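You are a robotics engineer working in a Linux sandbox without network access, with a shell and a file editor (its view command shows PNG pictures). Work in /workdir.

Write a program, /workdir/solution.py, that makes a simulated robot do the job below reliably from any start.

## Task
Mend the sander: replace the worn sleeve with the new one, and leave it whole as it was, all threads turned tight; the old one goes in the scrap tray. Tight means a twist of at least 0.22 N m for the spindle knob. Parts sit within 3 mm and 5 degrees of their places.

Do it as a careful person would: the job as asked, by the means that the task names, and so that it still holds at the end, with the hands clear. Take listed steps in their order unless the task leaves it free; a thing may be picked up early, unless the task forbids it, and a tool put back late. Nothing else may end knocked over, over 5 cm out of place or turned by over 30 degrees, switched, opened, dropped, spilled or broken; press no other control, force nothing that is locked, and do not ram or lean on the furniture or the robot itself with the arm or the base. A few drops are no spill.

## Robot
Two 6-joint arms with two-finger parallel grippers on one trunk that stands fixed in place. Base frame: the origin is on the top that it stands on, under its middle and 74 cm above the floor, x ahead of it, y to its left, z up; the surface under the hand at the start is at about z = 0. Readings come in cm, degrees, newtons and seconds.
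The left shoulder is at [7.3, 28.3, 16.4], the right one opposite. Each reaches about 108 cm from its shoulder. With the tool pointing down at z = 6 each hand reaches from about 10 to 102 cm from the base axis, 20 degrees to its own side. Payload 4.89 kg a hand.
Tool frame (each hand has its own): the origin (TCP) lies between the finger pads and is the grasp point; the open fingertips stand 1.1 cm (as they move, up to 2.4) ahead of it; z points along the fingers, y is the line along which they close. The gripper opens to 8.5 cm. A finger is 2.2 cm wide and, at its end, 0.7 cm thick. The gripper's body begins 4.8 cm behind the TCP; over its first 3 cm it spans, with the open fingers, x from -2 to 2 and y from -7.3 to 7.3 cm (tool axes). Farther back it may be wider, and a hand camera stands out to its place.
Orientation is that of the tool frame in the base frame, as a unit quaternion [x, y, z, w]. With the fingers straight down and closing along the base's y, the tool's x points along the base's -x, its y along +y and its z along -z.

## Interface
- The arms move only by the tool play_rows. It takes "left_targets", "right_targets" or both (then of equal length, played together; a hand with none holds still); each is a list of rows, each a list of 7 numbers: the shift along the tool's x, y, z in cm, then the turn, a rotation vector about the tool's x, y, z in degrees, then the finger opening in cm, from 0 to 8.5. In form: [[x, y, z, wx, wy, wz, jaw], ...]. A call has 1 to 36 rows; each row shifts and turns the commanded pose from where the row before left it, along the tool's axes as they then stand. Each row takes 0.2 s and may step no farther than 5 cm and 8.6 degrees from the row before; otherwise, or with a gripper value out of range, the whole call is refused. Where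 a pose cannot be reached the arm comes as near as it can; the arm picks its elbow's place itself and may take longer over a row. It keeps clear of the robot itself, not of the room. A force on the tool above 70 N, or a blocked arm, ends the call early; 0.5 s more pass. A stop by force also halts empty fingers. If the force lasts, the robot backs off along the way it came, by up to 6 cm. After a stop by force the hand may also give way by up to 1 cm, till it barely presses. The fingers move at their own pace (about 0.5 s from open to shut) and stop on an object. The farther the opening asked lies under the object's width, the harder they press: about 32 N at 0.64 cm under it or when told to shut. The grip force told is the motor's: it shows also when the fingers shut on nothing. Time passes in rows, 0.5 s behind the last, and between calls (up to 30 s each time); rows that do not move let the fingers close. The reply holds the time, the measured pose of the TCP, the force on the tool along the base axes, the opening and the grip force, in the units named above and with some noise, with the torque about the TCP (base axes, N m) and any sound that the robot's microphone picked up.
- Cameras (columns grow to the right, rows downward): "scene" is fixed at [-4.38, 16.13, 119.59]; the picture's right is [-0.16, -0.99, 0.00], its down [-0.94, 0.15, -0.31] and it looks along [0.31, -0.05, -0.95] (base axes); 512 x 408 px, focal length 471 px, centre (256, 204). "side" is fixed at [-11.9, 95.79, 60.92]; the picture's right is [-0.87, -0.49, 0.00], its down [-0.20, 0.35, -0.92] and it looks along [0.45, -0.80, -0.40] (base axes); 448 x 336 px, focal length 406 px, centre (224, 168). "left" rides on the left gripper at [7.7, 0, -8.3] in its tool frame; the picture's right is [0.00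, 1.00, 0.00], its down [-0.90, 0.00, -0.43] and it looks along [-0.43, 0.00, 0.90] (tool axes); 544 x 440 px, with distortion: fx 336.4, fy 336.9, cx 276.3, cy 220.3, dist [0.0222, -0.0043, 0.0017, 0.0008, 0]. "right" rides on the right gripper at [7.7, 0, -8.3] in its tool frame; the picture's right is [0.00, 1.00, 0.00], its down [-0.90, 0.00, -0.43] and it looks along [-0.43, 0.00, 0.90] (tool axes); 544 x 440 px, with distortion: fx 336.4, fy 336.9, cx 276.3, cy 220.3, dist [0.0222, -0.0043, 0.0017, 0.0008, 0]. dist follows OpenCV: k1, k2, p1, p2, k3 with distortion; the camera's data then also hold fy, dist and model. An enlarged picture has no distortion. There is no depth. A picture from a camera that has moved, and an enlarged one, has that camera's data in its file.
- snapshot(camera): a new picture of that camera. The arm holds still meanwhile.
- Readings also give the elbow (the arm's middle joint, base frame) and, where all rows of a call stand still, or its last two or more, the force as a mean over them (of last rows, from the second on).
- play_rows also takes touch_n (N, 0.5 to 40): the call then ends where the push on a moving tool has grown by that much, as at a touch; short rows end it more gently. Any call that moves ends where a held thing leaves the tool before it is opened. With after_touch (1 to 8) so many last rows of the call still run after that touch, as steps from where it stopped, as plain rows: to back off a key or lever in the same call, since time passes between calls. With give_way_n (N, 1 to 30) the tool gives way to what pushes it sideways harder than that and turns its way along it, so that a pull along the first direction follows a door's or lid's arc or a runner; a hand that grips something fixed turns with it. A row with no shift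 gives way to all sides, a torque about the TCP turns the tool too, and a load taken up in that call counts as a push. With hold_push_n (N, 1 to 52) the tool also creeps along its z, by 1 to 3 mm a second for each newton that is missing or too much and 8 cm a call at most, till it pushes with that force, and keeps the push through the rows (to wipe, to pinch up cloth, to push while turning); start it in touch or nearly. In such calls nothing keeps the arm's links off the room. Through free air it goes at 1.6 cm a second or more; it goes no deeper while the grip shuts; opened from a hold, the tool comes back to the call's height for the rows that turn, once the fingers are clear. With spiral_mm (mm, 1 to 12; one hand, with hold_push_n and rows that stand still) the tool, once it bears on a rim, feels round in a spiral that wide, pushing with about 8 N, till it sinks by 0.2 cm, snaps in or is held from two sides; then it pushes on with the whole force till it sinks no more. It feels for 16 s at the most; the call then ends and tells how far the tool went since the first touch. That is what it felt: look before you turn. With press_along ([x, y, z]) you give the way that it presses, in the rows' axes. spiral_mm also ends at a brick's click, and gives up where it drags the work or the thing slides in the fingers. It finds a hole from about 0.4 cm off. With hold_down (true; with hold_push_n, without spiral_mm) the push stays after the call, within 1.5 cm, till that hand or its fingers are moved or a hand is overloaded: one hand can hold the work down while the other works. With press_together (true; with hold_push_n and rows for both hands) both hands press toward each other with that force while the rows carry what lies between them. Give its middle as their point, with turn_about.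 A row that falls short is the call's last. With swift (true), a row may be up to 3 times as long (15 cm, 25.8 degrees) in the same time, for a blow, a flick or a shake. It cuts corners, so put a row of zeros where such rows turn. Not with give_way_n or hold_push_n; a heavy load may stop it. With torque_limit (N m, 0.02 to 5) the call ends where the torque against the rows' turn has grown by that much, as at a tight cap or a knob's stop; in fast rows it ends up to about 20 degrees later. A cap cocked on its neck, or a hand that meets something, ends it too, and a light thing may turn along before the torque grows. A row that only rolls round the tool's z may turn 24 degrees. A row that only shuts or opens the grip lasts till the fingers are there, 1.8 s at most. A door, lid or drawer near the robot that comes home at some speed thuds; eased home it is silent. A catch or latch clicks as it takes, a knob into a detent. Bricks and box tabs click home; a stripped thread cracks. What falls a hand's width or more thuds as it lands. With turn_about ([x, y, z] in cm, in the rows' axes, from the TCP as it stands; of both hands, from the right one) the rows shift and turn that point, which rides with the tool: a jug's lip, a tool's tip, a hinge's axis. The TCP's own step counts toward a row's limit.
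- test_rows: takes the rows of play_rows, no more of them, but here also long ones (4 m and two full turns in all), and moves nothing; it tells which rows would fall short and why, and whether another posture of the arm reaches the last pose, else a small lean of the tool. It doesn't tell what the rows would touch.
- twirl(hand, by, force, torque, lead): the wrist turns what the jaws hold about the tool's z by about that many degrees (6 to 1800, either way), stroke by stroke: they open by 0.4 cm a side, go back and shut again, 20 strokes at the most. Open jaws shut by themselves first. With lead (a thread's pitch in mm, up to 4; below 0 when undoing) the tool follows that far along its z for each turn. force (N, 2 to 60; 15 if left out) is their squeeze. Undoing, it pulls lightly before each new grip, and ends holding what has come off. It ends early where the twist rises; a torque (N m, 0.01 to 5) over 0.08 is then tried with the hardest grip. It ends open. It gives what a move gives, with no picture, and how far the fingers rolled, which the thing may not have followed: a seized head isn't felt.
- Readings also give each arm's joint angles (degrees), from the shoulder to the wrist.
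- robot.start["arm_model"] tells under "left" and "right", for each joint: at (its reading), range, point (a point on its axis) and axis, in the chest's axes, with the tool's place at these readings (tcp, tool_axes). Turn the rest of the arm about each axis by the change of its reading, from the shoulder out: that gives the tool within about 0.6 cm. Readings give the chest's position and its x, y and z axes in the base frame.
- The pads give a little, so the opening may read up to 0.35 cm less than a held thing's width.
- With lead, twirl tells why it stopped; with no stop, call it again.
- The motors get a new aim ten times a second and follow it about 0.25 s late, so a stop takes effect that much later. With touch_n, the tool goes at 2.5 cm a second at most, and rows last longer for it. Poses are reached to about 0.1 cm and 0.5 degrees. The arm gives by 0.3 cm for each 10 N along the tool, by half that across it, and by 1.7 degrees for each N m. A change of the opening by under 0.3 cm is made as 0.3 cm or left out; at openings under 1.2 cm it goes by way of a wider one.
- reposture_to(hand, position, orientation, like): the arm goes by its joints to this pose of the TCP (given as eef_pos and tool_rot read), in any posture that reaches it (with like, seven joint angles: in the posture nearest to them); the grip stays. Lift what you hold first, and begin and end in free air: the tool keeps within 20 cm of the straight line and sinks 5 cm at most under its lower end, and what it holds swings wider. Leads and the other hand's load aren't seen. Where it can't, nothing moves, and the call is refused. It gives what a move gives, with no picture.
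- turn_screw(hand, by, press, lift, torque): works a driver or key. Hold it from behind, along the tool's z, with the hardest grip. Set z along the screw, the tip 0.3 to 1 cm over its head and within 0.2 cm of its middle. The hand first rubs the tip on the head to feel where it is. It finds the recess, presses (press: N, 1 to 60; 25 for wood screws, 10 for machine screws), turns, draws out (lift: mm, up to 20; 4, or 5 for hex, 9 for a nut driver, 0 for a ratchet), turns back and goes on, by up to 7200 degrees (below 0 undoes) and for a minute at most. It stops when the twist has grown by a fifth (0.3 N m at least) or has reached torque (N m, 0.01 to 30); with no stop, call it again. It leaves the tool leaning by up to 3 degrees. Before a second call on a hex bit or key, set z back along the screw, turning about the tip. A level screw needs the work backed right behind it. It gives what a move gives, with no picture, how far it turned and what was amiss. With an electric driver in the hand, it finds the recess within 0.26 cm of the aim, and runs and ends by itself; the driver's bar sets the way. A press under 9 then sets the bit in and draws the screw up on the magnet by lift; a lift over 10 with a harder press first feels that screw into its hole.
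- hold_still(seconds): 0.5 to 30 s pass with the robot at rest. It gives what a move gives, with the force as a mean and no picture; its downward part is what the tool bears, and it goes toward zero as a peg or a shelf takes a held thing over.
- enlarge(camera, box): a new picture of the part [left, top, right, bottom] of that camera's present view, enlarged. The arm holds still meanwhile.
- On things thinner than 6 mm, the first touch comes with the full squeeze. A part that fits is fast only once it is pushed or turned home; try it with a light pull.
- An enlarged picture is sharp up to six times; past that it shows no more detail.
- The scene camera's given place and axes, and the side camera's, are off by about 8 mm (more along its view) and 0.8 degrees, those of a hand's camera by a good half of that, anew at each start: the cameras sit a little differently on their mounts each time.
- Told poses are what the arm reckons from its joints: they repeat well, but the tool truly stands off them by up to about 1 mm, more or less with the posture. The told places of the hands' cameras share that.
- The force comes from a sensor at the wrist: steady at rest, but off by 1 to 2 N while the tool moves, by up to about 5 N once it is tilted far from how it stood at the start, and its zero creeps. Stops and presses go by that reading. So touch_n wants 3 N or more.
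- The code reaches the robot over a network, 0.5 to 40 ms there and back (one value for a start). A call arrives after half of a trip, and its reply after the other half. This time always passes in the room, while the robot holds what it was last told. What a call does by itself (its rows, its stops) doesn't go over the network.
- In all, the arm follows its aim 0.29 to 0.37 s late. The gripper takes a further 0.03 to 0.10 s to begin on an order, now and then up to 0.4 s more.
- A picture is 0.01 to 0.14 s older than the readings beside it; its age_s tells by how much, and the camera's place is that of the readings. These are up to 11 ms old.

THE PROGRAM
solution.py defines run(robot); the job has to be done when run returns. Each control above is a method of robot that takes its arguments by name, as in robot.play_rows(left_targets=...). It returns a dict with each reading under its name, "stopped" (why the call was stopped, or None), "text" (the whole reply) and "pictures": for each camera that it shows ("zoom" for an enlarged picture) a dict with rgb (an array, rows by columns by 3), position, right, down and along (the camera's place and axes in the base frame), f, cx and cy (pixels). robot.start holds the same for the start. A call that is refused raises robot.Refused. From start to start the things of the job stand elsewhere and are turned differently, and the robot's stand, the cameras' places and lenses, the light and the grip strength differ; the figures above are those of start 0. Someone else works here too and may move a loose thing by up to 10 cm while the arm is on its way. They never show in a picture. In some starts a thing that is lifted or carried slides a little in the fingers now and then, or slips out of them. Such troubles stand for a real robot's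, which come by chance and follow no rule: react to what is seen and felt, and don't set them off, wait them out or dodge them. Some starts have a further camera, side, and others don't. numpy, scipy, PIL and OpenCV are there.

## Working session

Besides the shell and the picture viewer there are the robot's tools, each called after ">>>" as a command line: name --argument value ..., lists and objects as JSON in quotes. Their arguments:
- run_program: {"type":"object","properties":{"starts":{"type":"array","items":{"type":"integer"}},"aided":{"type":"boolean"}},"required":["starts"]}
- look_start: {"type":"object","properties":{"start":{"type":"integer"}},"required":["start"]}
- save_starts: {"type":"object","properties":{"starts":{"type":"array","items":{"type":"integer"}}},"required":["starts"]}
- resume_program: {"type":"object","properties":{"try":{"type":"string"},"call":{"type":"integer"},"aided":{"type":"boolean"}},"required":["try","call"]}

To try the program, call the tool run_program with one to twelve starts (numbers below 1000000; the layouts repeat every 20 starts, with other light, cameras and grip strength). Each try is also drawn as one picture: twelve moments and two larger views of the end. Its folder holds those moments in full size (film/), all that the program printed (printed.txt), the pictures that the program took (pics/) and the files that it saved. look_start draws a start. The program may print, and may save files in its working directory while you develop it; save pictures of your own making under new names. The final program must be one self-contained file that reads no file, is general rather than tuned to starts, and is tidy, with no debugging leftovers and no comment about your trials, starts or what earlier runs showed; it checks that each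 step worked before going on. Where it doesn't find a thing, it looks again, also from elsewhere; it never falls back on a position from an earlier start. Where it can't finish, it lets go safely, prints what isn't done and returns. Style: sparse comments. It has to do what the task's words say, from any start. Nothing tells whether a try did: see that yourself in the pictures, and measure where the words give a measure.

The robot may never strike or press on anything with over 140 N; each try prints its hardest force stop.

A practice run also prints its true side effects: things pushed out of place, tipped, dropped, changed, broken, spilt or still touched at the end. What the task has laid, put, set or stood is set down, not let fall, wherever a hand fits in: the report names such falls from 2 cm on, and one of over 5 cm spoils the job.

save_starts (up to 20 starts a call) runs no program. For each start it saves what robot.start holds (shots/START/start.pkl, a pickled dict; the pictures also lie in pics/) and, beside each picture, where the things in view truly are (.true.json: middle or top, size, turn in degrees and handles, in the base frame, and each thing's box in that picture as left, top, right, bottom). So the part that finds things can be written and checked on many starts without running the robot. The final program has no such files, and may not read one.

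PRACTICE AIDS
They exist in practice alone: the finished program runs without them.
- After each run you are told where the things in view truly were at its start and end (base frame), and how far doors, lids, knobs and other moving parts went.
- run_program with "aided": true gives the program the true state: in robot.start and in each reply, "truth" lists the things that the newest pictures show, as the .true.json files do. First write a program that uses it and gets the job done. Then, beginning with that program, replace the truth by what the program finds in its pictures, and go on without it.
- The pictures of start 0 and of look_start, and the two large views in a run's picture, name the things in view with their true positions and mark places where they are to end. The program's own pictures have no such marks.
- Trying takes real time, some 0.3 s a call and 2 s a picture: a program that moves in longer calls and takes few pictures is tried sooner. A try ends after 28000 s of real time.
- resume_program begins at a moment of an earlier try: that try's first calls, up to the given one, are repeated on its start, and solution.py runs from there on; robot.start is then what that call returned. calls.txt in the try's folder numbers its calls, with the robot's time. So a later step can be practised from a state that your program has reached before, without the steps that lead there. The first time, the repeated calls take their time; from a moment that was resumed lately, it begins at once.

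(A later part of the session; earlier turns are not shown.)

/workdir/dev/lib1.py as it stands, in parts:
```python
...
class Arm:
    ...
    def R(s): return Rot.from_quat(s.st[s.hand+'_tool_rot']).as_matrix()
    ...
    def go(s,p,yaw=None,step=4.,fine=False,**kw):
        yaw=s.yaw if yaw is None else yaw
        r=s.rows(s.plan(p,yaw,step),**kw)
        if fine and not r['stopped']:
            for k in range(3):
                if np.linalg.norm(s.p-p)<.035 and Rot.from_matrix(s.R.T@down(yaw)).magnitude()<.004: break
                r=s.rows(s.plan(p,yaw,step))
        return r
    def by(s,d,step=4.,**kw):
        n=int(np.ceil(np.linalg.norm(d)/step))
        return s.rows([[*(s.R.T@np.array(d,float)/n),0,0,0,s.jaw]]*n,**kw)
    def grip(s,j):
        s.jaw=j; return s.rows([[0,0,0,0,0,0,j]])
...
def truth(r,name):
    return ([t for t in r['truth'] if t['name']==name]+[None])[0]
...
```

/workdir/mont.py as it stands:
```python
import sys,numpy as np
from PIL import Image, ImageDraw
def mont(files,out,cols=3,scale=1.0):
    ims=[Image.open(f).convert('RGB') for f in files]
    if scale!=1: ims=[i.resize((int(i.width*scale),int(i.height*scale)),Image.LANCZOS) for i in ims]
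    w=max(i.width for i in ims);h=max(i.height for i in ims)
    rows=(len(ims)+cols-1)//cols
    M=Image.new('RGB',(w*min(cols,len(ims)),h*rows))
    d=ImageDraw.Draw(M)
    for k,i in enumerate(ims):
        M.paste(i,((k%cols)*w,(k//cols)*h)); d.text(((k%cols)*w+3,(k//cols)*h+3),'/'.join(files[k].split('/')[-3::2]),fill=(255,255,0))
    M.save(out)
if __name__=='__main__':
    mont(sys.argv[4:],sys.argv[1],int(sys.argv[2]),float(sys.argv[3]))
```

>>> run_program --starts '[0,1,2,3,5,9]' --aided true

```text
start 0: the program ran to its end; ended at 45 s after 48 calls; force stops 0; side effects: none; picture: runs/011_start0/film.png
truly, at the start (base frame, cm): new sleeve middle [27.1, -17.9, 3.8], turned -77.0 degrees; collar washer middle [23.2, 6.0, 19.7], turned -90.0 degrees; spindle guard middle [25.9, 6.0, 19.0], turned -90.0 degrees; spindle knob middle [23.2, 6.0, 21.6], turned -90.0 degrees; worn sleeve middle [23.2, 6.0, 15.2], turned -90.0 degrees; scrap top [25.2, 31.0, 0.4], turned -87.0 degrees; leaflet middle [55.3, 41.1, 13.3], turned -85.0 degrees
truly, at the end (base frame, cm): new sleeve middle [27.9, -19.0, 3.8], turned -89.0 degrees; collar washer middle [23.2, 6.0, 19.7], turned -90.0 degrees; spindle guard middle [16.2, -21.7, 3.4], turned -13.0 degrees; spindle knob middle [23.2, 6.0, 21.6], turned -90.0 degrees; worn sleeve middle [23.2, 6.0, 15.2], turned -90.0 degrees; scrap top [25.2, 31.0, 0.4], turned -87.0 degrees
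9 j6 -137.0 stopped in row 3 (right hand): the held thing left the tool; the commanded pose is now the []
  NOTE t 35.1 ['heard: thud']
FELL spindle guard ([16.2, -21.7, 3.4], 103)
WHERE spindle guard [ 16.2 -21.7] ([16.2, -21.7, 3.4], 103) t 41.1
ABORT
     new sleeve [27.9, -19.0, 3.8] y-89.0 t0; collar washer [23.2, 6.0, 19.7] y-90.0 t0; spindle guard [16.2, -21.7, 3.4] y-13.0 t103; spindle knob [23.2, 6.0, 21.6] y-90.0 t0; worn sleeve [23.2, 6.0, 15.2] y-90.0 t0
     new sleeve [27.9, -19.0, 3.8] y-89.0 t0; collar washer [23.2, 6.0, 19.7] y-90.0 t0; spindle guard [16.2, -21.7, 3.4] y-13.0 t103; spindle knob [23.2, 6.0, 21.6] y-90.0 t0; worn sleeve [23.2, 6.0, 15.2] y-90.0 t0
......................................................................................................................................................
......................................................................................................................................................
......................................................................................................................................................
......................................................................................................................................................
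......................................................................................................................................................
......................................................................................................................................................
......................................................................................................................................................
......................................................................................................................................................
......................................................................................................................................................
......................................................................................................................................................
......................................................................................................................................................
......................................................................................................................................................

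start 1: the program ran to its end; ended at 391 s after 294 calls; force stops 0; side effects: none; picture: runs/011_start1/film.png
truly, at the start (base frame, cm): new sleeve middle [38.7, -21.4, 3.8], turned -102.0 degrees; collar washer middle [28.2, -4.0, 19.7], turned -90.0 degrees; spindle guard middle [30.9, -4.0, 19.0], turned -90.0 degrees; worn sleeve middle [28.2, -4.0, 15.2], turned -90.0 degrees; scrap top [30.2, 21.0, 0.4], turned -87.0 degrees; leaflet middle [52.5, 33.8, 13.3], turned -97.0 degrees; scrap tray middle [30.2, 21.0, 1.5], turned -87.0 degrees
truly, at the end (base frame, cm): rubber drum middle [28.2, -4.0, 15.2], turned -91.0 degrees; new sleeve middle [28.2, -4.0, 15.2], turned -101.0 degrees; collar washer middle [28.2, -4.0, 19.7], turned -95.0 degrees; spindle guard middle [30.9, -4.0, 19.0], turned -90.0 degrees; spindle knob middle [28.2, -4.0, 21.6], turned 26.0 degrees; worn sleeve middle [30.4, 21.2, 4.2], turned -91.0 degrees; scrap top [30.2, 21.0, 0.4], turned -87.0 degrees
 t 379.9 [40.7, -3.9, 23.4]
INHAND over spindle guard [-0.02 -0.05 -0.09] tilt 0 yaw 90 op 1.8 29.6 t 384.2 [30.9, -4.0, 22.1]
guard on t 388.9 p [30.43, -4.07, 27.01] yaw 180.0 F [0.4, -0.1, 0.7] M [0.07, 0.0, 0.0] op 1.8 30.2 j6 -140.0 stopped in row 13 (right hand): the force on the tool changed by as much as was asked; the []
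INHAND on spindle guard [ 0.01 -0.04  0.04] tilt 0 yaw 90 op 1.8 30.2 t 388.9 [30.9, -4.0, 19.0]
     rubber drum [28.2, -4.0, 15.2] y-91.0 t0; new sleeve [28.2, -4.0, 15.2] y-101.0 t0; collar washer [28.2, -4.0, 19.7] y-95.0 t0; spindle guard [30.9, -4.0, 19.0] y-90.0 t0; spindle knob [28.2, -4.0, 21.6] y26.0 t0; worn sleeve [30.4, 21.2, 4.2] y-91.0 t0
......................................................................................................................................................
......................................................................................................................................................
......................................................................................................................................................
......................................................................................................................................................
......................................................................................................................................................
......................................................................................................................................................
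......................................................................................................................................................
......................................................................................................................................................
......................................................................................................................................................
......................................................................................................................................................
......................................................................................................................................................
......................................................................................................................................................

start 2: the program ran to its end; ended at 397 s after 310 calls; force stops 0; side effects: none; picture: runs/011_start2/film.png
truly, at the start (base frame, cm): new sleeve middle [19.3, -21.0, 3.8], turned 95.0 degrees; collar washer middle [23.2, 6.0, 19.7], turned -90.0 degrees; spindle guard middle [25.9, 6.0, 19.0], turned -90.0 degrees; spindle knob middle [23.2, 6.0, 21.6], turned -90.0 degrees; worn sleeve middle [23.2, 6.0, 15.2], turned -90.0 degrees; scrap top [25.2, 31.0, 0.4], turned -87.0 degrees; leaflet middle [53.8, 45.9, 13.3], turned -88.0 degrees
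truly, at the end (base frame, cm): rubber drum middle [23.2, 6.0, 15.2], turned -89.0 degrees; new sleeve middle [23.1, 6.0, 15.2], turned 99.0 degrees; collar washer middle [23.2, 6.1, 19.7], turned -90.0 degrees; spindle guard middle [25.9, 6.0, 19.0], turned -90.0 degrees; spindle knob middle [23.2, 6.0, 21.6], turned 44.0 degrees; worn sleeve middle [25.3, 31.0, 4.2], turned -90.0 degrees; scrap top [25.2, 31.0, 0.4], turned -87.0 degrees; leaflet middle [53.8, 45.9, 13.3], turned -88.0 degrees
81 33.3 t 386.4 [35.6, 6.0, 23.5]
INHAND over spindle guard [ 0.01 -0.02 -0.  ] tilt 0 yaw 90 op 1.81 33.8 t 390.6 [25.9, 6.0, 22.0]
guard on t 394.5 p [25.43, 6.03, 26.94] yaw 179.9 F [0.2, 0.0, 1.4] M [0.0, 0.03, -0.01] op 1.81 33.9 j6 -126.9 stopped in row 13 (right hand): the force on the tool changed by as much as was asked; the []
INHAND on spindle guard [-0.01  0.05 -0.05] tilt 0 yaw 90 op 1.81 33.9 t 394.5 [25.9, 6.0, 19.0]
     rubber drum [23.2, 6.0, 15.2] y-89.0 t0; new sleeve [23.1, 6.0, 15.2] y99.0 t0; collar washer [23.2, 6.1, 19.7] y-90.0 t0; spindle guard [25.9, 6.0, 19.0] y-90.0 t0; spindle knob [23.2, 6.0, 21.6] y44.0 t0; worn sleeve [25.3, 31.0, 4.2] y-90.0 t0
......................................................................................................................................................
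......................................................................................................................................................
......................................................................................................................................................
......................................................................................................................................................
......................................................................................................................................................
......................................................................................................................................................
......................................................................................................................................................
......................................................................................................................................................
......................................................................................................................................................
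......................................................................................................................................................
......................................................................................................................................................
......................................................................................................................................................

start 3: the program ran to its end; ended at 409 s after 295 calls; force stops 0; side effects: none; picture: runs/011_start3/film.png
truly, at the start (base frame, cm): new sleeve middle [40.6, -38.6, 3.8], turned -49.0 degrees; collar washer middle [33.2, -4.0, 19.7], turned -90.0 degrees; spindle guard middle [35.9, -4.0, 19.0], turned -90.0 degrees; spindle knob middle [33.2, -4.0, 21.6], turned -90.0 degrees; worn sleeve middle [33.2, -4.0, 15.2], turned -90.0 degrees; scrap top [35.2, 21.0, 0.4], turned -87.0 degrees; scrap tray middle [35.2, 21.0, 1.5], turned -87.0 degrees
truly, at the end (base frame, cm): rubber drum middle [33.2, -4.0, 15.2], turned -90.0 degrees; new sleeve middle [33.2, -4.0, 15.2], turned -49.0 degrees; collar washer middle [33.1, -4.1, 19.7], turned -91.0 degrees; spindle guard middle [36.0, -4.1, 19.0], turned -90.0 degrees; spindle knob middle [33.2, -4.0, 21.6], turned 80.0 degrees; worn sleeve middle [35.3, 21.2, 4.2], turned -90.0 degrees; scrap top [35.2, 21.0, 0.4], turned -87.0 degrees
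4.2 [45.7, -3.9, 23.4]
INHAND over spindle guard [ 0.05  0.01 -0.01] tilt 0 yaw 90 op 1.79 39.8 t 398.5 [36.0, -4.0, 22.0]
guard on t 405.1 p [35.39, -4.0, 27.07] yaw 179.9 F [-0.2, -0.6, 1.1] M [0.08, 0.21, -0.01] op 1.79 39.3 j6 -143.8 stopped in row 13 (right hand): the force on the tool changed by as much as was asked; the []
INHAND on spindle guard [-0.07 -0.05  0.02] tilt 0 yaw 90 op 1.79 39.3 t 405.1 [35.9, -4.0, 19.0]
     rubber drum [33.2, -4.0, 15.2] y-90.0 t0; new sleeve [33.2, -4.0, 15.2] y-49.0 t0; collar washer [33.1, -4.1, 19.7] y-91.0 t0; spindle guard [36.0, -4.1, 19.0] y-90.0 t0; spindle knob [33.2, -4.0, 21.6] y80.0 t0; worn sleeve [35.3, 21.2, 4.2] y-90.0 t0
......................................................................................................................................................
......................................................................................................................................................
......................................................................................................................................................
......................................................................................................................................................
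......................................................................................................................................................
......................................................................................................................................................
......................................................................................................................................................
......................................................................................................................................................
......................................................................................................................................................
......................................................................................................................................................
......................................................................................................................................................
......................................................................................................................................................

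start 5: the program ran to its end; ended at 399 s after 291 calls; force stops 0; side effects: none; picture: runs/011_start5/film.png
truly, at the start (base frame, cm): new sleeve middle [38.8, -45.2, 3.8], turned -10.0 degrees; collar washer middle [28.2, -9.0, 19.7], turned -90.0 degrees; spindle guard middle [30.9, -9.0, 19.0], turned -90.0 degrees; spindle knob middle [28.2, -9.0, 21.6], turned -90.0 degrees; worn sleeve middle [28.2, -9.0, 15.2], turned -90.0 degrees; scrap top [30.2, 16.0, 0.4], turned -87.0 degrees; wood stain tin middle [63.7, -58.0, 5.9], turned -54.0 degrees
truly, at the end (base frame, cm): rubber drum middle [28.2, -9.0, 15.2], turned -89.0 degrees; new sleeve middle [28.1, -9.0, 15.2], turned -11.0 degrees; collar washer middle [28.2, -8.9, 19.7], turned -90.0 degrees; spindle guard middle [30.9, -9.0, 19.0], turned -90.0 degrees; spindle knob middle [28.2, -9.0, 21.6], turned 51.0 degrees; worn sleeve middle [30.3, 16.1, 4.2], turned -90.0 degrees; scrap top [30.2, 16.0, 0.4], turned -87.0 degrees
t 385.0 [40.8, -9.0, 23.4]
INHAND over spindle guard [-0.07  0.07 -0.07] tilt 0 yaw 90 op 1.8 40.9 t 389.3 [30.8, -9.0, 22.1]
guard on t 395.9 p [30.39, -9.01, 27.04] yaw 180.0 F [0.4, 0.4, 0.7] M [-0.03, -0.04, 0.0] op 1.8 41.0 j6 -145.8 stopped in row 12 (right hand): the force on the tool changed by as much as was asked; the []
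INHAND on spindle guard [ 0.08 -0.09  0.03] tilt 0 yaw 90 op 1.8 41.0 t 395.9 [30.9, -9.0, 19.0]
     rubber drum [28.2, -9.0, 15.2] y-89.0 t0; new sleeve [28.1, -9.0, 15.2] y-11.0 t0; collar washer [28.2, -8.9, 19.7] y-90.0 t0; spindle guard [30.9, -9.0, 19.0] y-90.0 t0; spindle knob [28.2, -9.0, 21.6] y51.0 t0; worn sleeve [30.3, 16.1, 4.2] y-90.0 t0
......................................................................................................................................................
......................................................................................................................................................
......................................................................................................................................................
......................................................................................................................................................
......................................................................................................................................................
......................................................................................................................................................
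......................................................................................................................................................
......................................................................................................................................................
......................................................................................................................................................
......................................................................................................................................................
......................................................................................................................................................
......................................................................................................................................................

start 9: the program ran to its end; ended at 390 s after 291 calls; force stops 0; side effects: none; picture: runs/011_start9/film.png
truly, at the start (base frame, cm): new sleeve middle [14.5, -22.1, 3.8], turned 126.0 degrees; collar washer middle [23.2, -4.0, 19.7], turned -90.0 degrees; spindle guard middle [25.9, -4.0, 19.0], turned -90.0 degrees; spindle knob middle [23.2, -4.0, 21.6], turned -90.0 degrees; worn sleeve middle [23.2, -4.0, 15.2], turned -90.0 degrees; scrap top [25.2, 21.0, 0.4], turned -87.0 degrees; leaflet middle [46.4, 27.5, 13.3], turned -92.0 degrees; wood stain tin middle [58.7, -53.0, 5.9], turned -54.0 degrees
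truly, at the end (base frame, cm): rubber drum middle [23.2, -4.0, 15.2], turned -90.0 degrees; new sleeve middle [23.3, -4.0, 15.2], turned 124.0 degrees; collar washer middle [23.1, -4.0, 19.7], turned -89.0 degrees; spindle guard middle [25.9, -4.0, 19.0], turned -90.0 degrees; spindle knob middle [23.2, -4.0, 21.6], turned 47.0 degrees; worn sleeve middle [25.2, 21.0, 4.2], turned -90.0 degrees; scrap top [25.2, 21.0, 0.4], turned -87.0 degrees
77.2 [35.8, -4.0, 23.5]
INHAND over spindle guard [-0.11 -0.04 -0.03] tilt 0 yaw 90 op 1.79 38.9 t 381.5 [25.8, -4.0, 22.0]
guard on t 387.9 p [25.42, -4.06, 26.92] yaw 179.5 F [-0.2, 0.5, 0.8] M [-0.1, 0.07, 0.04] op 1.79 38.2 j6 -135.1 stopped in row 12 (right hand): the force on the tool changed by as much as was asked; the []
INHAND on spindle guard [ 0.04 -0.07  0.  ] tilt 0 yaw 90 op 1.79 38.2 t 387.9 [25.9, -4.0, 19.0]
     rubber drum [23.2, -4.0, 15.2] y-90.0 t0; new sleeve [23.3, -4.0, 15.2] y124.0 t0; collar washer [23.1, -4.0, 19.7] y-89.0 t0; spindle guard [25.9, -4.0, 19.0] y-90.0 t0; spindle knob [23.2, -4.0, 21.6] y47.0 t0; worn sleeve [25.2, 21.0, 4.2] y-90.0 t0
......................................................................................................................................................
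......................................................................................................................................................
......................................................................................................................................................
......................................................................................................................................................
......................................................................................................................................................
......................................................................................................................................................
......................................................................................................................................................
......................................................................................................................................................
......................................................................................................................................................
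......................................................................................................................................................
......................................................................................................................................................
......................................................................................................................................................
```

```bash
cd /workdir; for d in runs/011_*; do echo == $d; grep -E "SLID|MOVED|FELL|LOST|NOTE|DRUM|ABORT|not held|off after| on t" $d/printed.txt | cut -c1-135; done
```

```text
== runs/011_start0
LOST t 33.6 p [37.45, 5.84, 30.97] yaw 180.1 F [-0.4, 0.0, 0.4] M [-0.03, -0.06, -0.01] op 0.0 25.9 j6 -137.0 stopped in row 3 (right h
  NOTE t 35.1 ['heard: thud']
FELL spindle guard ([16.2, -21.7, 3.4], 103)
ABORT
== runs/011_start1
set t 36.6 p [53.24, -10.01, 15.82] yaw 179.9 F [0.2, -0.4, 0.9] M [0.04, -0.02, 0.0] op 1.8 30.3 j6 -159.3 stopped in row 12 (right ha
off after 8 t 128.1 p [28.16, -3.95, 24.93] yaw 205.4 F [2.2, -0.5, -1.1] M [-0.06, -0.06, -0.01] op 3.36 29.8 j6 -163.1  []
set t 138.2 p [33.66, -32.51, 3.45] yaw 90.2 F [0.7, -0.1, 1.1] M [0.03, 0.07, -0.02] op 3.36 30.1 j6 -98.4 stopped in row 12 (right ha
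set t 165.2 p [57.31, -24.01, 2.78] yaw 89.6 F [0.4, -0.1, 0.8] M [0.03, 0.03, 0.01] op 2.4 29.5 j6 -84.5 stopped in row 13 (right hand
DRUM [28.2, -4.0, 15.2] [ 0.2 -0.1 -0.3]
set t 196.2 p [30.32, 21.16, 8.18] yaw -90.4 F [0.1, 0.3, 0.1] M [-0.05, 0.02, 0.02] op 4.28 7.9 j6 -74.3 stopped in row 12 (left hand)
sleeve on t 229.1 p [28.18, -3.89, 18.76] yaw 90.0 F [-0.4, -0.4, 5.1] M [0.02, 0.05, 0.01] op 4.2 5.3 j6 -47.9  []
SLID on new sleeve [-0.01 -0.05 -0.47] tilt 0 yaw 169 op 4.2 5.3 t 229.1 [28.2, -4.0, 15.2]
washer on t 256.8 p [28.24, -3.78, 25.2] yaw 90.0 F [-0.4, -1.4, -1.0] M [-0.03, 0.03, -0.02] op 2.4 29.5 j6 -47.9 stopped in row 4 (ri
knob on t 286.1 p [28.18, -4.04, 24.37] yaw 207.9 F [0.0, 0.3, 0.9] M [0.01, 0.03, 0.01] op 3.32 29.8 j6 -165.9 stopped in row 11 (righ
guard on t 388.9 p [30.43, -4.07, 27.01] yaw 180.0 F [0.4, -0.1, 0.7] M [0.07, 0.0, 0.0] op 1.8 30.2 j6 -140.0 stopped in row 13 (right
== runs/011_start2
set t 37.7 p [48.19, 0.11, 15.78] yaw 179.8 F [-0.1, -0.2, 0.3] M [0.02, -0.04, 0.01] op 1.81 33.8 j6 -148.0 stopped in row 12 (right h
off after 7 t 118.0 p [23.12, 6.0, 24.8] yaw 219.2 F [3.0, -1.0, -1.4] M [-0.02, -0.08, -0.02] op 3.32 33.7 j6 -164.2  []
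set t 127.9 p [29.08, -14.58, 3.36] yaw 89.8 F [0.0, -0.3, 1.0] M [0.03, 0.02, 0.0] op 3.32 34.1 j6 -62.0 stopped in row 12 (right hand
set t 152.9 p [52.24, -14.04, 2.88] yaw 90.1 F [0.0, -0.1, 0.5] M [0.03, -0.02, 0.0] op 2.39 34.0 j6 -73.2 stopped in row 12 (right han
DRUM [23.2, 6.0, 15.2] [-0.2 -0.5 -0.5]
set t 185.4 p [25.34, 31.05, 8.19] yaw -90.2 F [-0.1, 0.0, 0.5] M [0.02, 0.0, 0.02] op 4.28 9.2 j6 -97.7 stopped in row 12 (left hand):
INHAND grip new sleeve not held {'name': 'new sleeve', 'centre': [28.4, -23.4, 3.8], 'size': [4.3, 4.3, 7.6], 'yaw': 95.0, 'tilt': 0, '
FELL new sleeve ([28.4, -23.4, 3.8], 0)
sleeve on t 235.5 p [23.14, 6.01, 18.73] yaw 90.2 F [2.1, 0.6, 3.6] M [0.05, -0.04, -0.02] op 4.24 8.0 j6 -35.2  []
SLID on new sleeve [ 0.02  0.04 -0.57] tilt 0 yaw 9 op 4.24 8.0 t 235.5 [23.1, 6.0, 15.2]
washer on t 265.9 p [23.24, 6.12, 21.9] yaw 90.2 F [0.1, -0.4, 1.5] M [0.07, 0.03, -0.02] op 2.39 33.5 j6 -35.1 stopped in row 15 (righ
knob on t 295.3 p [23.25, 6.0, 24.42] yaw 220.9 F [0.2, -0.1, 0.8] M [-0.05, -0.01, -0.03] op 3.28 33.2 j6 -166.1 stopped in row 10 (ri
guard on t 394.5 p [25.43, 6.03, 26.94] yaw 179.9 F [0.2, 0.0, 1.4] M [0.0, 0.03, -0.01] op 1.81 33.9 j6 -126.9 stopped in row 13 (righ
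== runs/011_start3
set t 39.9 p [58.24, -9.88, 15.88] yaw 179.9 F [0.1, 0.5, 0.9] M [-0.04, 0.06, 0.01] op 1.79 39.8 j6 -161.0 stopped in row 12 (right ha
off after 7 t 122.5 p [33.17, -3.98, 24.71] yaw 201.0 F [0.3, -0.5, 0.1] M [0.08, 0.03, -0.02] op 3.27 39.1 j6 -163.3  []
set t 132.8 p [33.58, -25.07, 3.24] yaw 89.8 F [0.0, 0.0, 1.6] M [0.02, 0.02, -0.02] op 3.27 39.5 j6 -82.7 stopped in row 13 (right han
set t 159.5 p [62.17, -24.0, 2.84] yaw 89.9 F [0.1, -0.2, 1.1] M [0.05, 0.0, -0.01] op 2.39 40.6 j6 -85.3 stopped in row 12 (right hand
DRUM [33.2, -4.0, 15.2] [ 0.3 -0.6 -0.7]
set t 192.2 p [35.24, 21.12, 8.18] yaw -90.1 F [0.1, -0.3, 0.5] M [0.05, 0.04, 0.01] op 4.29 8.1 j6 -76.4 stopped in row 12 (left hand)
sleeve on t 227.3 p [33.21, -3.9, 18.94] yaw 90.0 F [-0.3, 0.2, 0.9] M [-0.04, -0.04, -0.01] op 4.29 10.2 j6 -52.2 stopped in row 18 (r
SLID on new sleeve [ 0.07 -0.04 -0.43] tilt 0 yaw -139 op 4.29 10.2 t 227.3 [33.2, -4.0, 15.3]
washer on t 257.0 p [33.15, -4.05, 21.85] yaw 90.0 F [0.1, 0.2, 1.6] M [0.0, 0.0, 0.0] op 2.39 39.2 j6 -52.2 stopped in row 15 (right h
knob on t 286.7 p [33.23, -4.01, 25.63] yaw 203.5 F [0.8, -0.1, 0.0] M [0.02, 0.12, -0.03] op 3.27 39.0 j6 -165.8 stopped in row 5 (rig
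guard on t 405.1 p [35.39, -4.0, 27.07] yaw 179.9 F [-0.2, -0.6, 1.1] M [0.08, 0.21, -0.01] op 1.79 39.3 j6 -143.8 stopped in row 13 (r
== runs/011_start5
set t 40.3 p [53.22, -14.93, 15.77] yaw 180.0 F [0.2, -0.2, 0.5] M [0.1, -0.11, 0.01] op 1.8 40.9 j6 -164.5 stopped in row 13 (right ha
off after 7 t 126.0 p [28.27, -9.01, 24.78] yaw 199.9 F [0.2, -0.2, -0.5] M [0.03, 0.04, 0.0] op 3.29 40.6 j6 -163.6  []
set t 136.2 p [33.5, -29.45, 3.24] yaw 89.8 F [-0.1, 0.1, 0.3] M [-0.02, -0.05, 0.01] op 3.29 40.1 j6 -91.8 stopped in row 13 (right ha
set t 162.8 p [57.32, -28.84, 2.93] yaw 90.2 F [-0.2, -0.3, 0.8] M [0.02, -0.05, 0.01] op 2.4 41.2 j6 -90.5 stopped in row 13 (right ha
DRUM [28.2, -9.0, 15.2] [ 0.2 -0.6 -0.7]
set t 195.8 p [30.29, 15.96, 8.19] yaw -90.3 F [0.4, -0.3, 1.3] M [0.02, 0.04, 0.02] op 4.24 12.8 j6 -65.4 stopped in row 12 (left hand
sleeve on t 228.6 p [28.15, -8.95, 18.84] yaw 90.2 F [1.0, 1.1, 6.9] M [-0.02, -0.07, 0.0] op 4.2 10.9 j6 -53.7  []
SLID on new sleeve [ 0.02 -0.07 -0.37] tilt 0 yaw -101 op 4.2 10.9 t 228.6 [28.2, -9.0, 15.2]
washer on t 260.4 p [28.24, -8.94, 21.78] yaw 90.2 F [0.1, 0.5, 0.8] M [-0.09, 0.0, 0.01] op 2.4 41.0 j6 -53.8 stopped in row 15 (right
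knob on t 291.1 p [28.24, -8.98, 24.5] yaw 202.6 F [0.1, 0.6, 0.6] M [-0.08, -0.02, -0.01] op 3.31 40.9 j6 -166.2 stopped in row 10 (ri
guard on t 395.9 p [30.39, -9.01, 27.04] yaw 180.0 F [0.4, 0.4, 0.7] M [-0.03, -0.04, 0.0] op 1.8 41.0 j6 -145.8 stopped in row 12 (rig
== runs/011_start9
set t 39.2 p [48.31, -9.89, 15.82] yaw 180.3 F [0.4, 0.5, 0.8] M [-0.1, 0.16, 0.02] op 1.79 38.5 j6 -157.9 stopped in row 12 (right han
off after 7 t 120.1 p [23.19, -4.01, 24.8] yaw 210.9 F [0.4, 0.1, -0.8] M [-0.01, 0.07, 0.0] op 3.39 38.7 j6 -163.8  []
set t 130.0 p [30.53, -24.99, 3.29] yaw 89.8 F [1.2, 0.4, 0.7] M [-0.02, 0.12, 0.03] op 3.39 38.4 j6 -81.6 stopped in row 12 (right han
set t 156.2 p [52.21, -23.94, 2.9] yaw 90.2 F [0.5, 0.4, 0.5] M [-0.03, 0.05, 0.02] op 2.41 38.8 j6 -84.6 stopped in row 12 (right hand
DRUM [23.2, -4.0, 15.2] [ 0.   0.1 -0.5]
set t 188.0 p [25.2, 21.07, 8.19] yaw -89.8 F [-0.4, -0.1, 0.4] M [0.02, -0.06, 0.0] op 4.28 10.1 j6 -70.2 stopped in row 12 (left hand
sleeve on t 220.4 p [23.24, -3.95, 18.76] yaw 90.2 F [-0.5, 0.2, 5.4] M [-0.06, 0.05, 0.03] op 4.2 6.9 j6 -43.4  []
SLID on new sleeve [ 0.04 -0.08 -0.45] tilt 0 yaw 34 op 4.2 6.9 t 220.4 [23.3, -4.0, 15.2]
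washer on t 250.7 p [23.1, -4.09, 21.76] yaw 89.8 F [0.5, 0.5, 0.8] M [-0.03, 0.03, 0.01] op 2.41 38.1 j6 -42.8 stopped in row 15 (righ
knob on t 279.8 p [23.17, -4.01, 24.51] yaw 212.7 F [0.3, 0.3, 0.3] M [-0.03, 0.08, 0.02] op 3.39 38.8 j6 -165.8 stopped in row 11 (rig
guard on t 387.9 p [25.42, -4.06, 26.92] yaw 179.5 F [-0.2, 0.5, 0.8] M [-0.1, 0.07, 0.04] op 1.79 38.2 j6 -135.1 stopped in row 12 (ri
```

```bash
cd /workdir; head -8 runs/011_start0/printed.txt | cut -c1-200; tail -22 runs/011_start0/calls.txt | head -12 | tr '\n' ';'; ls runs/011_start0/film runs/011_start0/pics/*.png| tr '\n' ' '; python3 mont.py pics/a.png 3 0.8 $(ls runs/011_start0/pics/*.png | tail -8|head -6)
```

```text
WHERE spindle guard [25.9  6. ] ([25.9, 6.0, 19.0], 0) t 21.6
WHERE spindle guard [25.9  6. ] ([25.9, 6.0, 19.0], 0) t 24.0
INHAND grip spindle guard [0. 0. 0.] tilt 0 yaw 90 op 1.8 32.4 t 29.9 [25.9, 5.9, 19.0]
INHAND up3 spindle guard [ 0.04 -0.07  0.05] tilt 0 yaw 90 op 1.8 31.8 t 31.4 [25.9, 5.9, 21.9]
INHAND up spindle guard [ 0.   -0.01 -0.01] tilt 0 yaw 90 op 1.8 31.5 t 32.4 [25.9, 5.9, 23.0]
  STOP t 33.6 stopped in row 3 (right hand): the held thing left the tool; the commanded pose is now the measured one
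LOST t 33.6 p [37.45, 5.84, 30.97] yaw 180.1 F [-0.4, 0.0, 0.4] M [-0.03, -0.06, -0.01] op 0.0 25.9 j6 -137.0 stopped in row 3 (right hand): the held thing left the tool; the commanded pose is now the
  NOTE t 35.1 ['heard: thud']
27 29.9 s play_rows;28 30.0 s snapshot;29 31.4 s play_rows;30 31.5 s snapshot;31 32.4 s play_rows;32 32.4 s snapshot;33 33.6 s play_rows;34 35.1 s play_rows;35 36.0 s play_rows;36 36.0 s snapshot;37 36.9 s play_rows;38 37.7 s play_rows;runs/011_start0/pics/000_left.png runs/011_start0/pics/000_right.png runs/011_start0/pics/000_scene.png runs/011_start0/pics/000_side.png runs/011_start0/pics/003_right.png runs/011_start0/pics/006_right.png runs/011_start0/pics/008_right.png runs/011_start0/pics/011_right.png runs/011_start0/pics/013_right.png runs/011_start0/pics/016_right.png runs/011_start0/pics/021_right.png runs/011_start0/pics/025_right.png runs/011_start0/pics/033_right.png runs/011_start0/pics/035_right.png runs/011_start0/pics/037_right.png runs/011_start0/pics/042_right.png runs/011_start0/pics/048_right.png runs/011_start0/pics/049_scene.png runs/011_start0/pics/052_right.png runs/011_start0/pics/055_left.png  runs/011_start0/film: 00_0s.png 01_5s.png 02_12s.png 03_12s.png 04_18s.png 05_24s.png 06_30s.png 07_35s.png 08_40s.png 09_40s.png 10_41s.png 11_45s.png 
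```

View /workdir/pics/a.png

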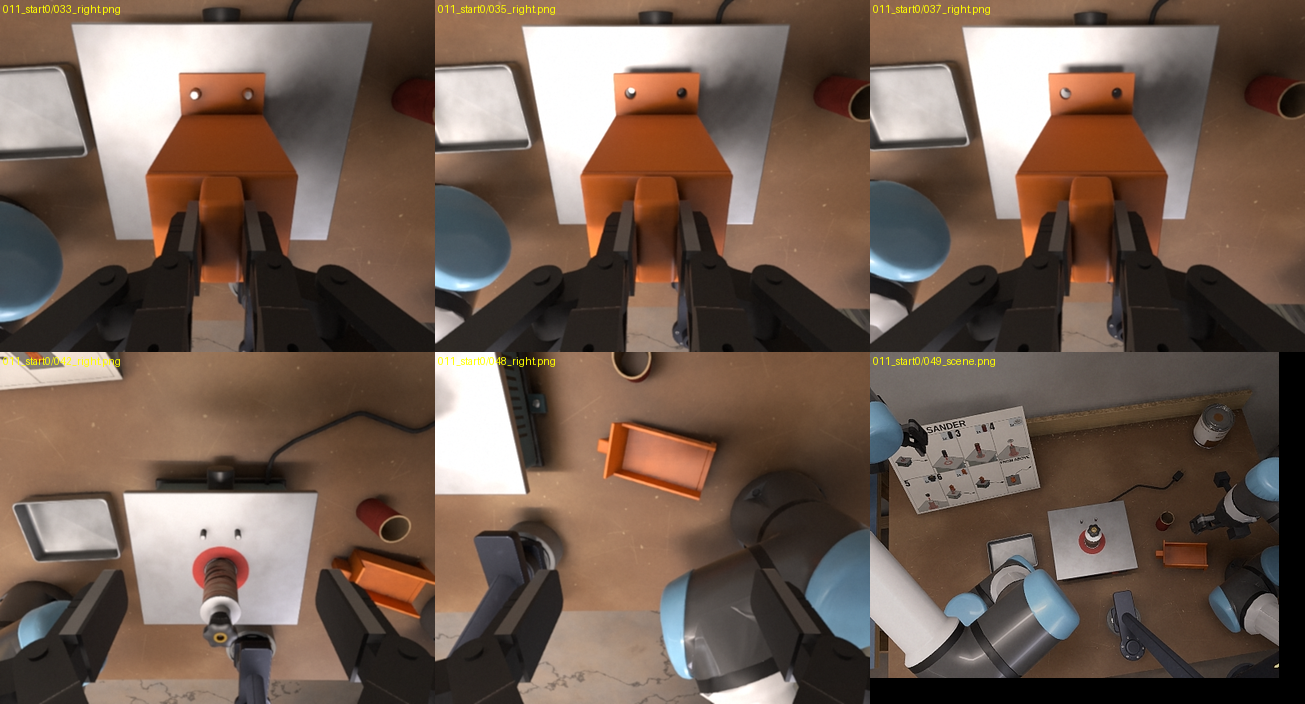

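```bash
cd /workdir; cat > dev/e7.py <<'E'
def run(robot):
    st=dict(robot.start)
    A=Arm(robot,'right',st);L=Arm(robot,'left',st)
    P=lambda xy,z:np.array([xy[0],xy[1],z])
    c=np.array(truth(st,'worn sleeve')['centre'][:2])
    n='new sleeve';q=np.array(truth(st,n)['centre'][:2])
    home=np.array([c[0]+3,c[1]-24]);home[0]=max(home[0],32)
    out=[]
    def off():
        t=truth(A.robot.snapshot(camera='right'),n);return A.R.T@(np.array(t['centre'])-A.p),t['tilt']
    A.go(P(q,40),90)
    for k in range(7):
        try:
            A.grip(6.3);A.go(P(q,14),90);A.go(P(q,5.5),90,touch_n=8) if False else A.go(P(q,5.5),90)
            t=truth(A.robot.snapshot(camera='right'),n)
            if t is None or np.linalg.norm(t['centre'][:2]-q)>.7:
                A.go(P(q,25));t=truth(A.robot.snapshot(camera='right'),n);out.append(('moved',k,t['centre']));q=np.array(t['centre'][:2]);A.go(P(q,25));continue
            A.grip(3.9);o0=A.R.T@(np.array(t['centre'])-A.p);tag='up'
            A.go(P(q,27),step=3);tag='across';A.go(P(home+[0,6],27),step=2);A.go(P(home,27),step=2);tag='down';A.go(P(home,9),step=3)
            o,tl=off()
            if np.linalg.norm(o-o0)>.25 or tl>1: out.append(('slid',k,(o-o0).round(2).tolist(),tl))
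            A.by([0,0,-4],step=.4,touch_n=3);A.grip(6.3);q=A.p[:2]+(A.R@o)[:2]
        except Lost:
            p=A.p;A.grip(8.5);A.go(P(A.p,30));t=truth(A.robot.snapshot(camera='right'),n)
            out.append(('lost',k,tag,p.tolist(),t and (t['centre'],t['tilt'])))
            if t is None or t['tilt']>10: break
            q=np.array(t['centre'][:2]);A.go(P(q,30))
    A.go(P(A.p,30));print('RESULT',out)
E
cat dev/lib1.py dev/e7.py > solution.py
```

```text
(no output)
```

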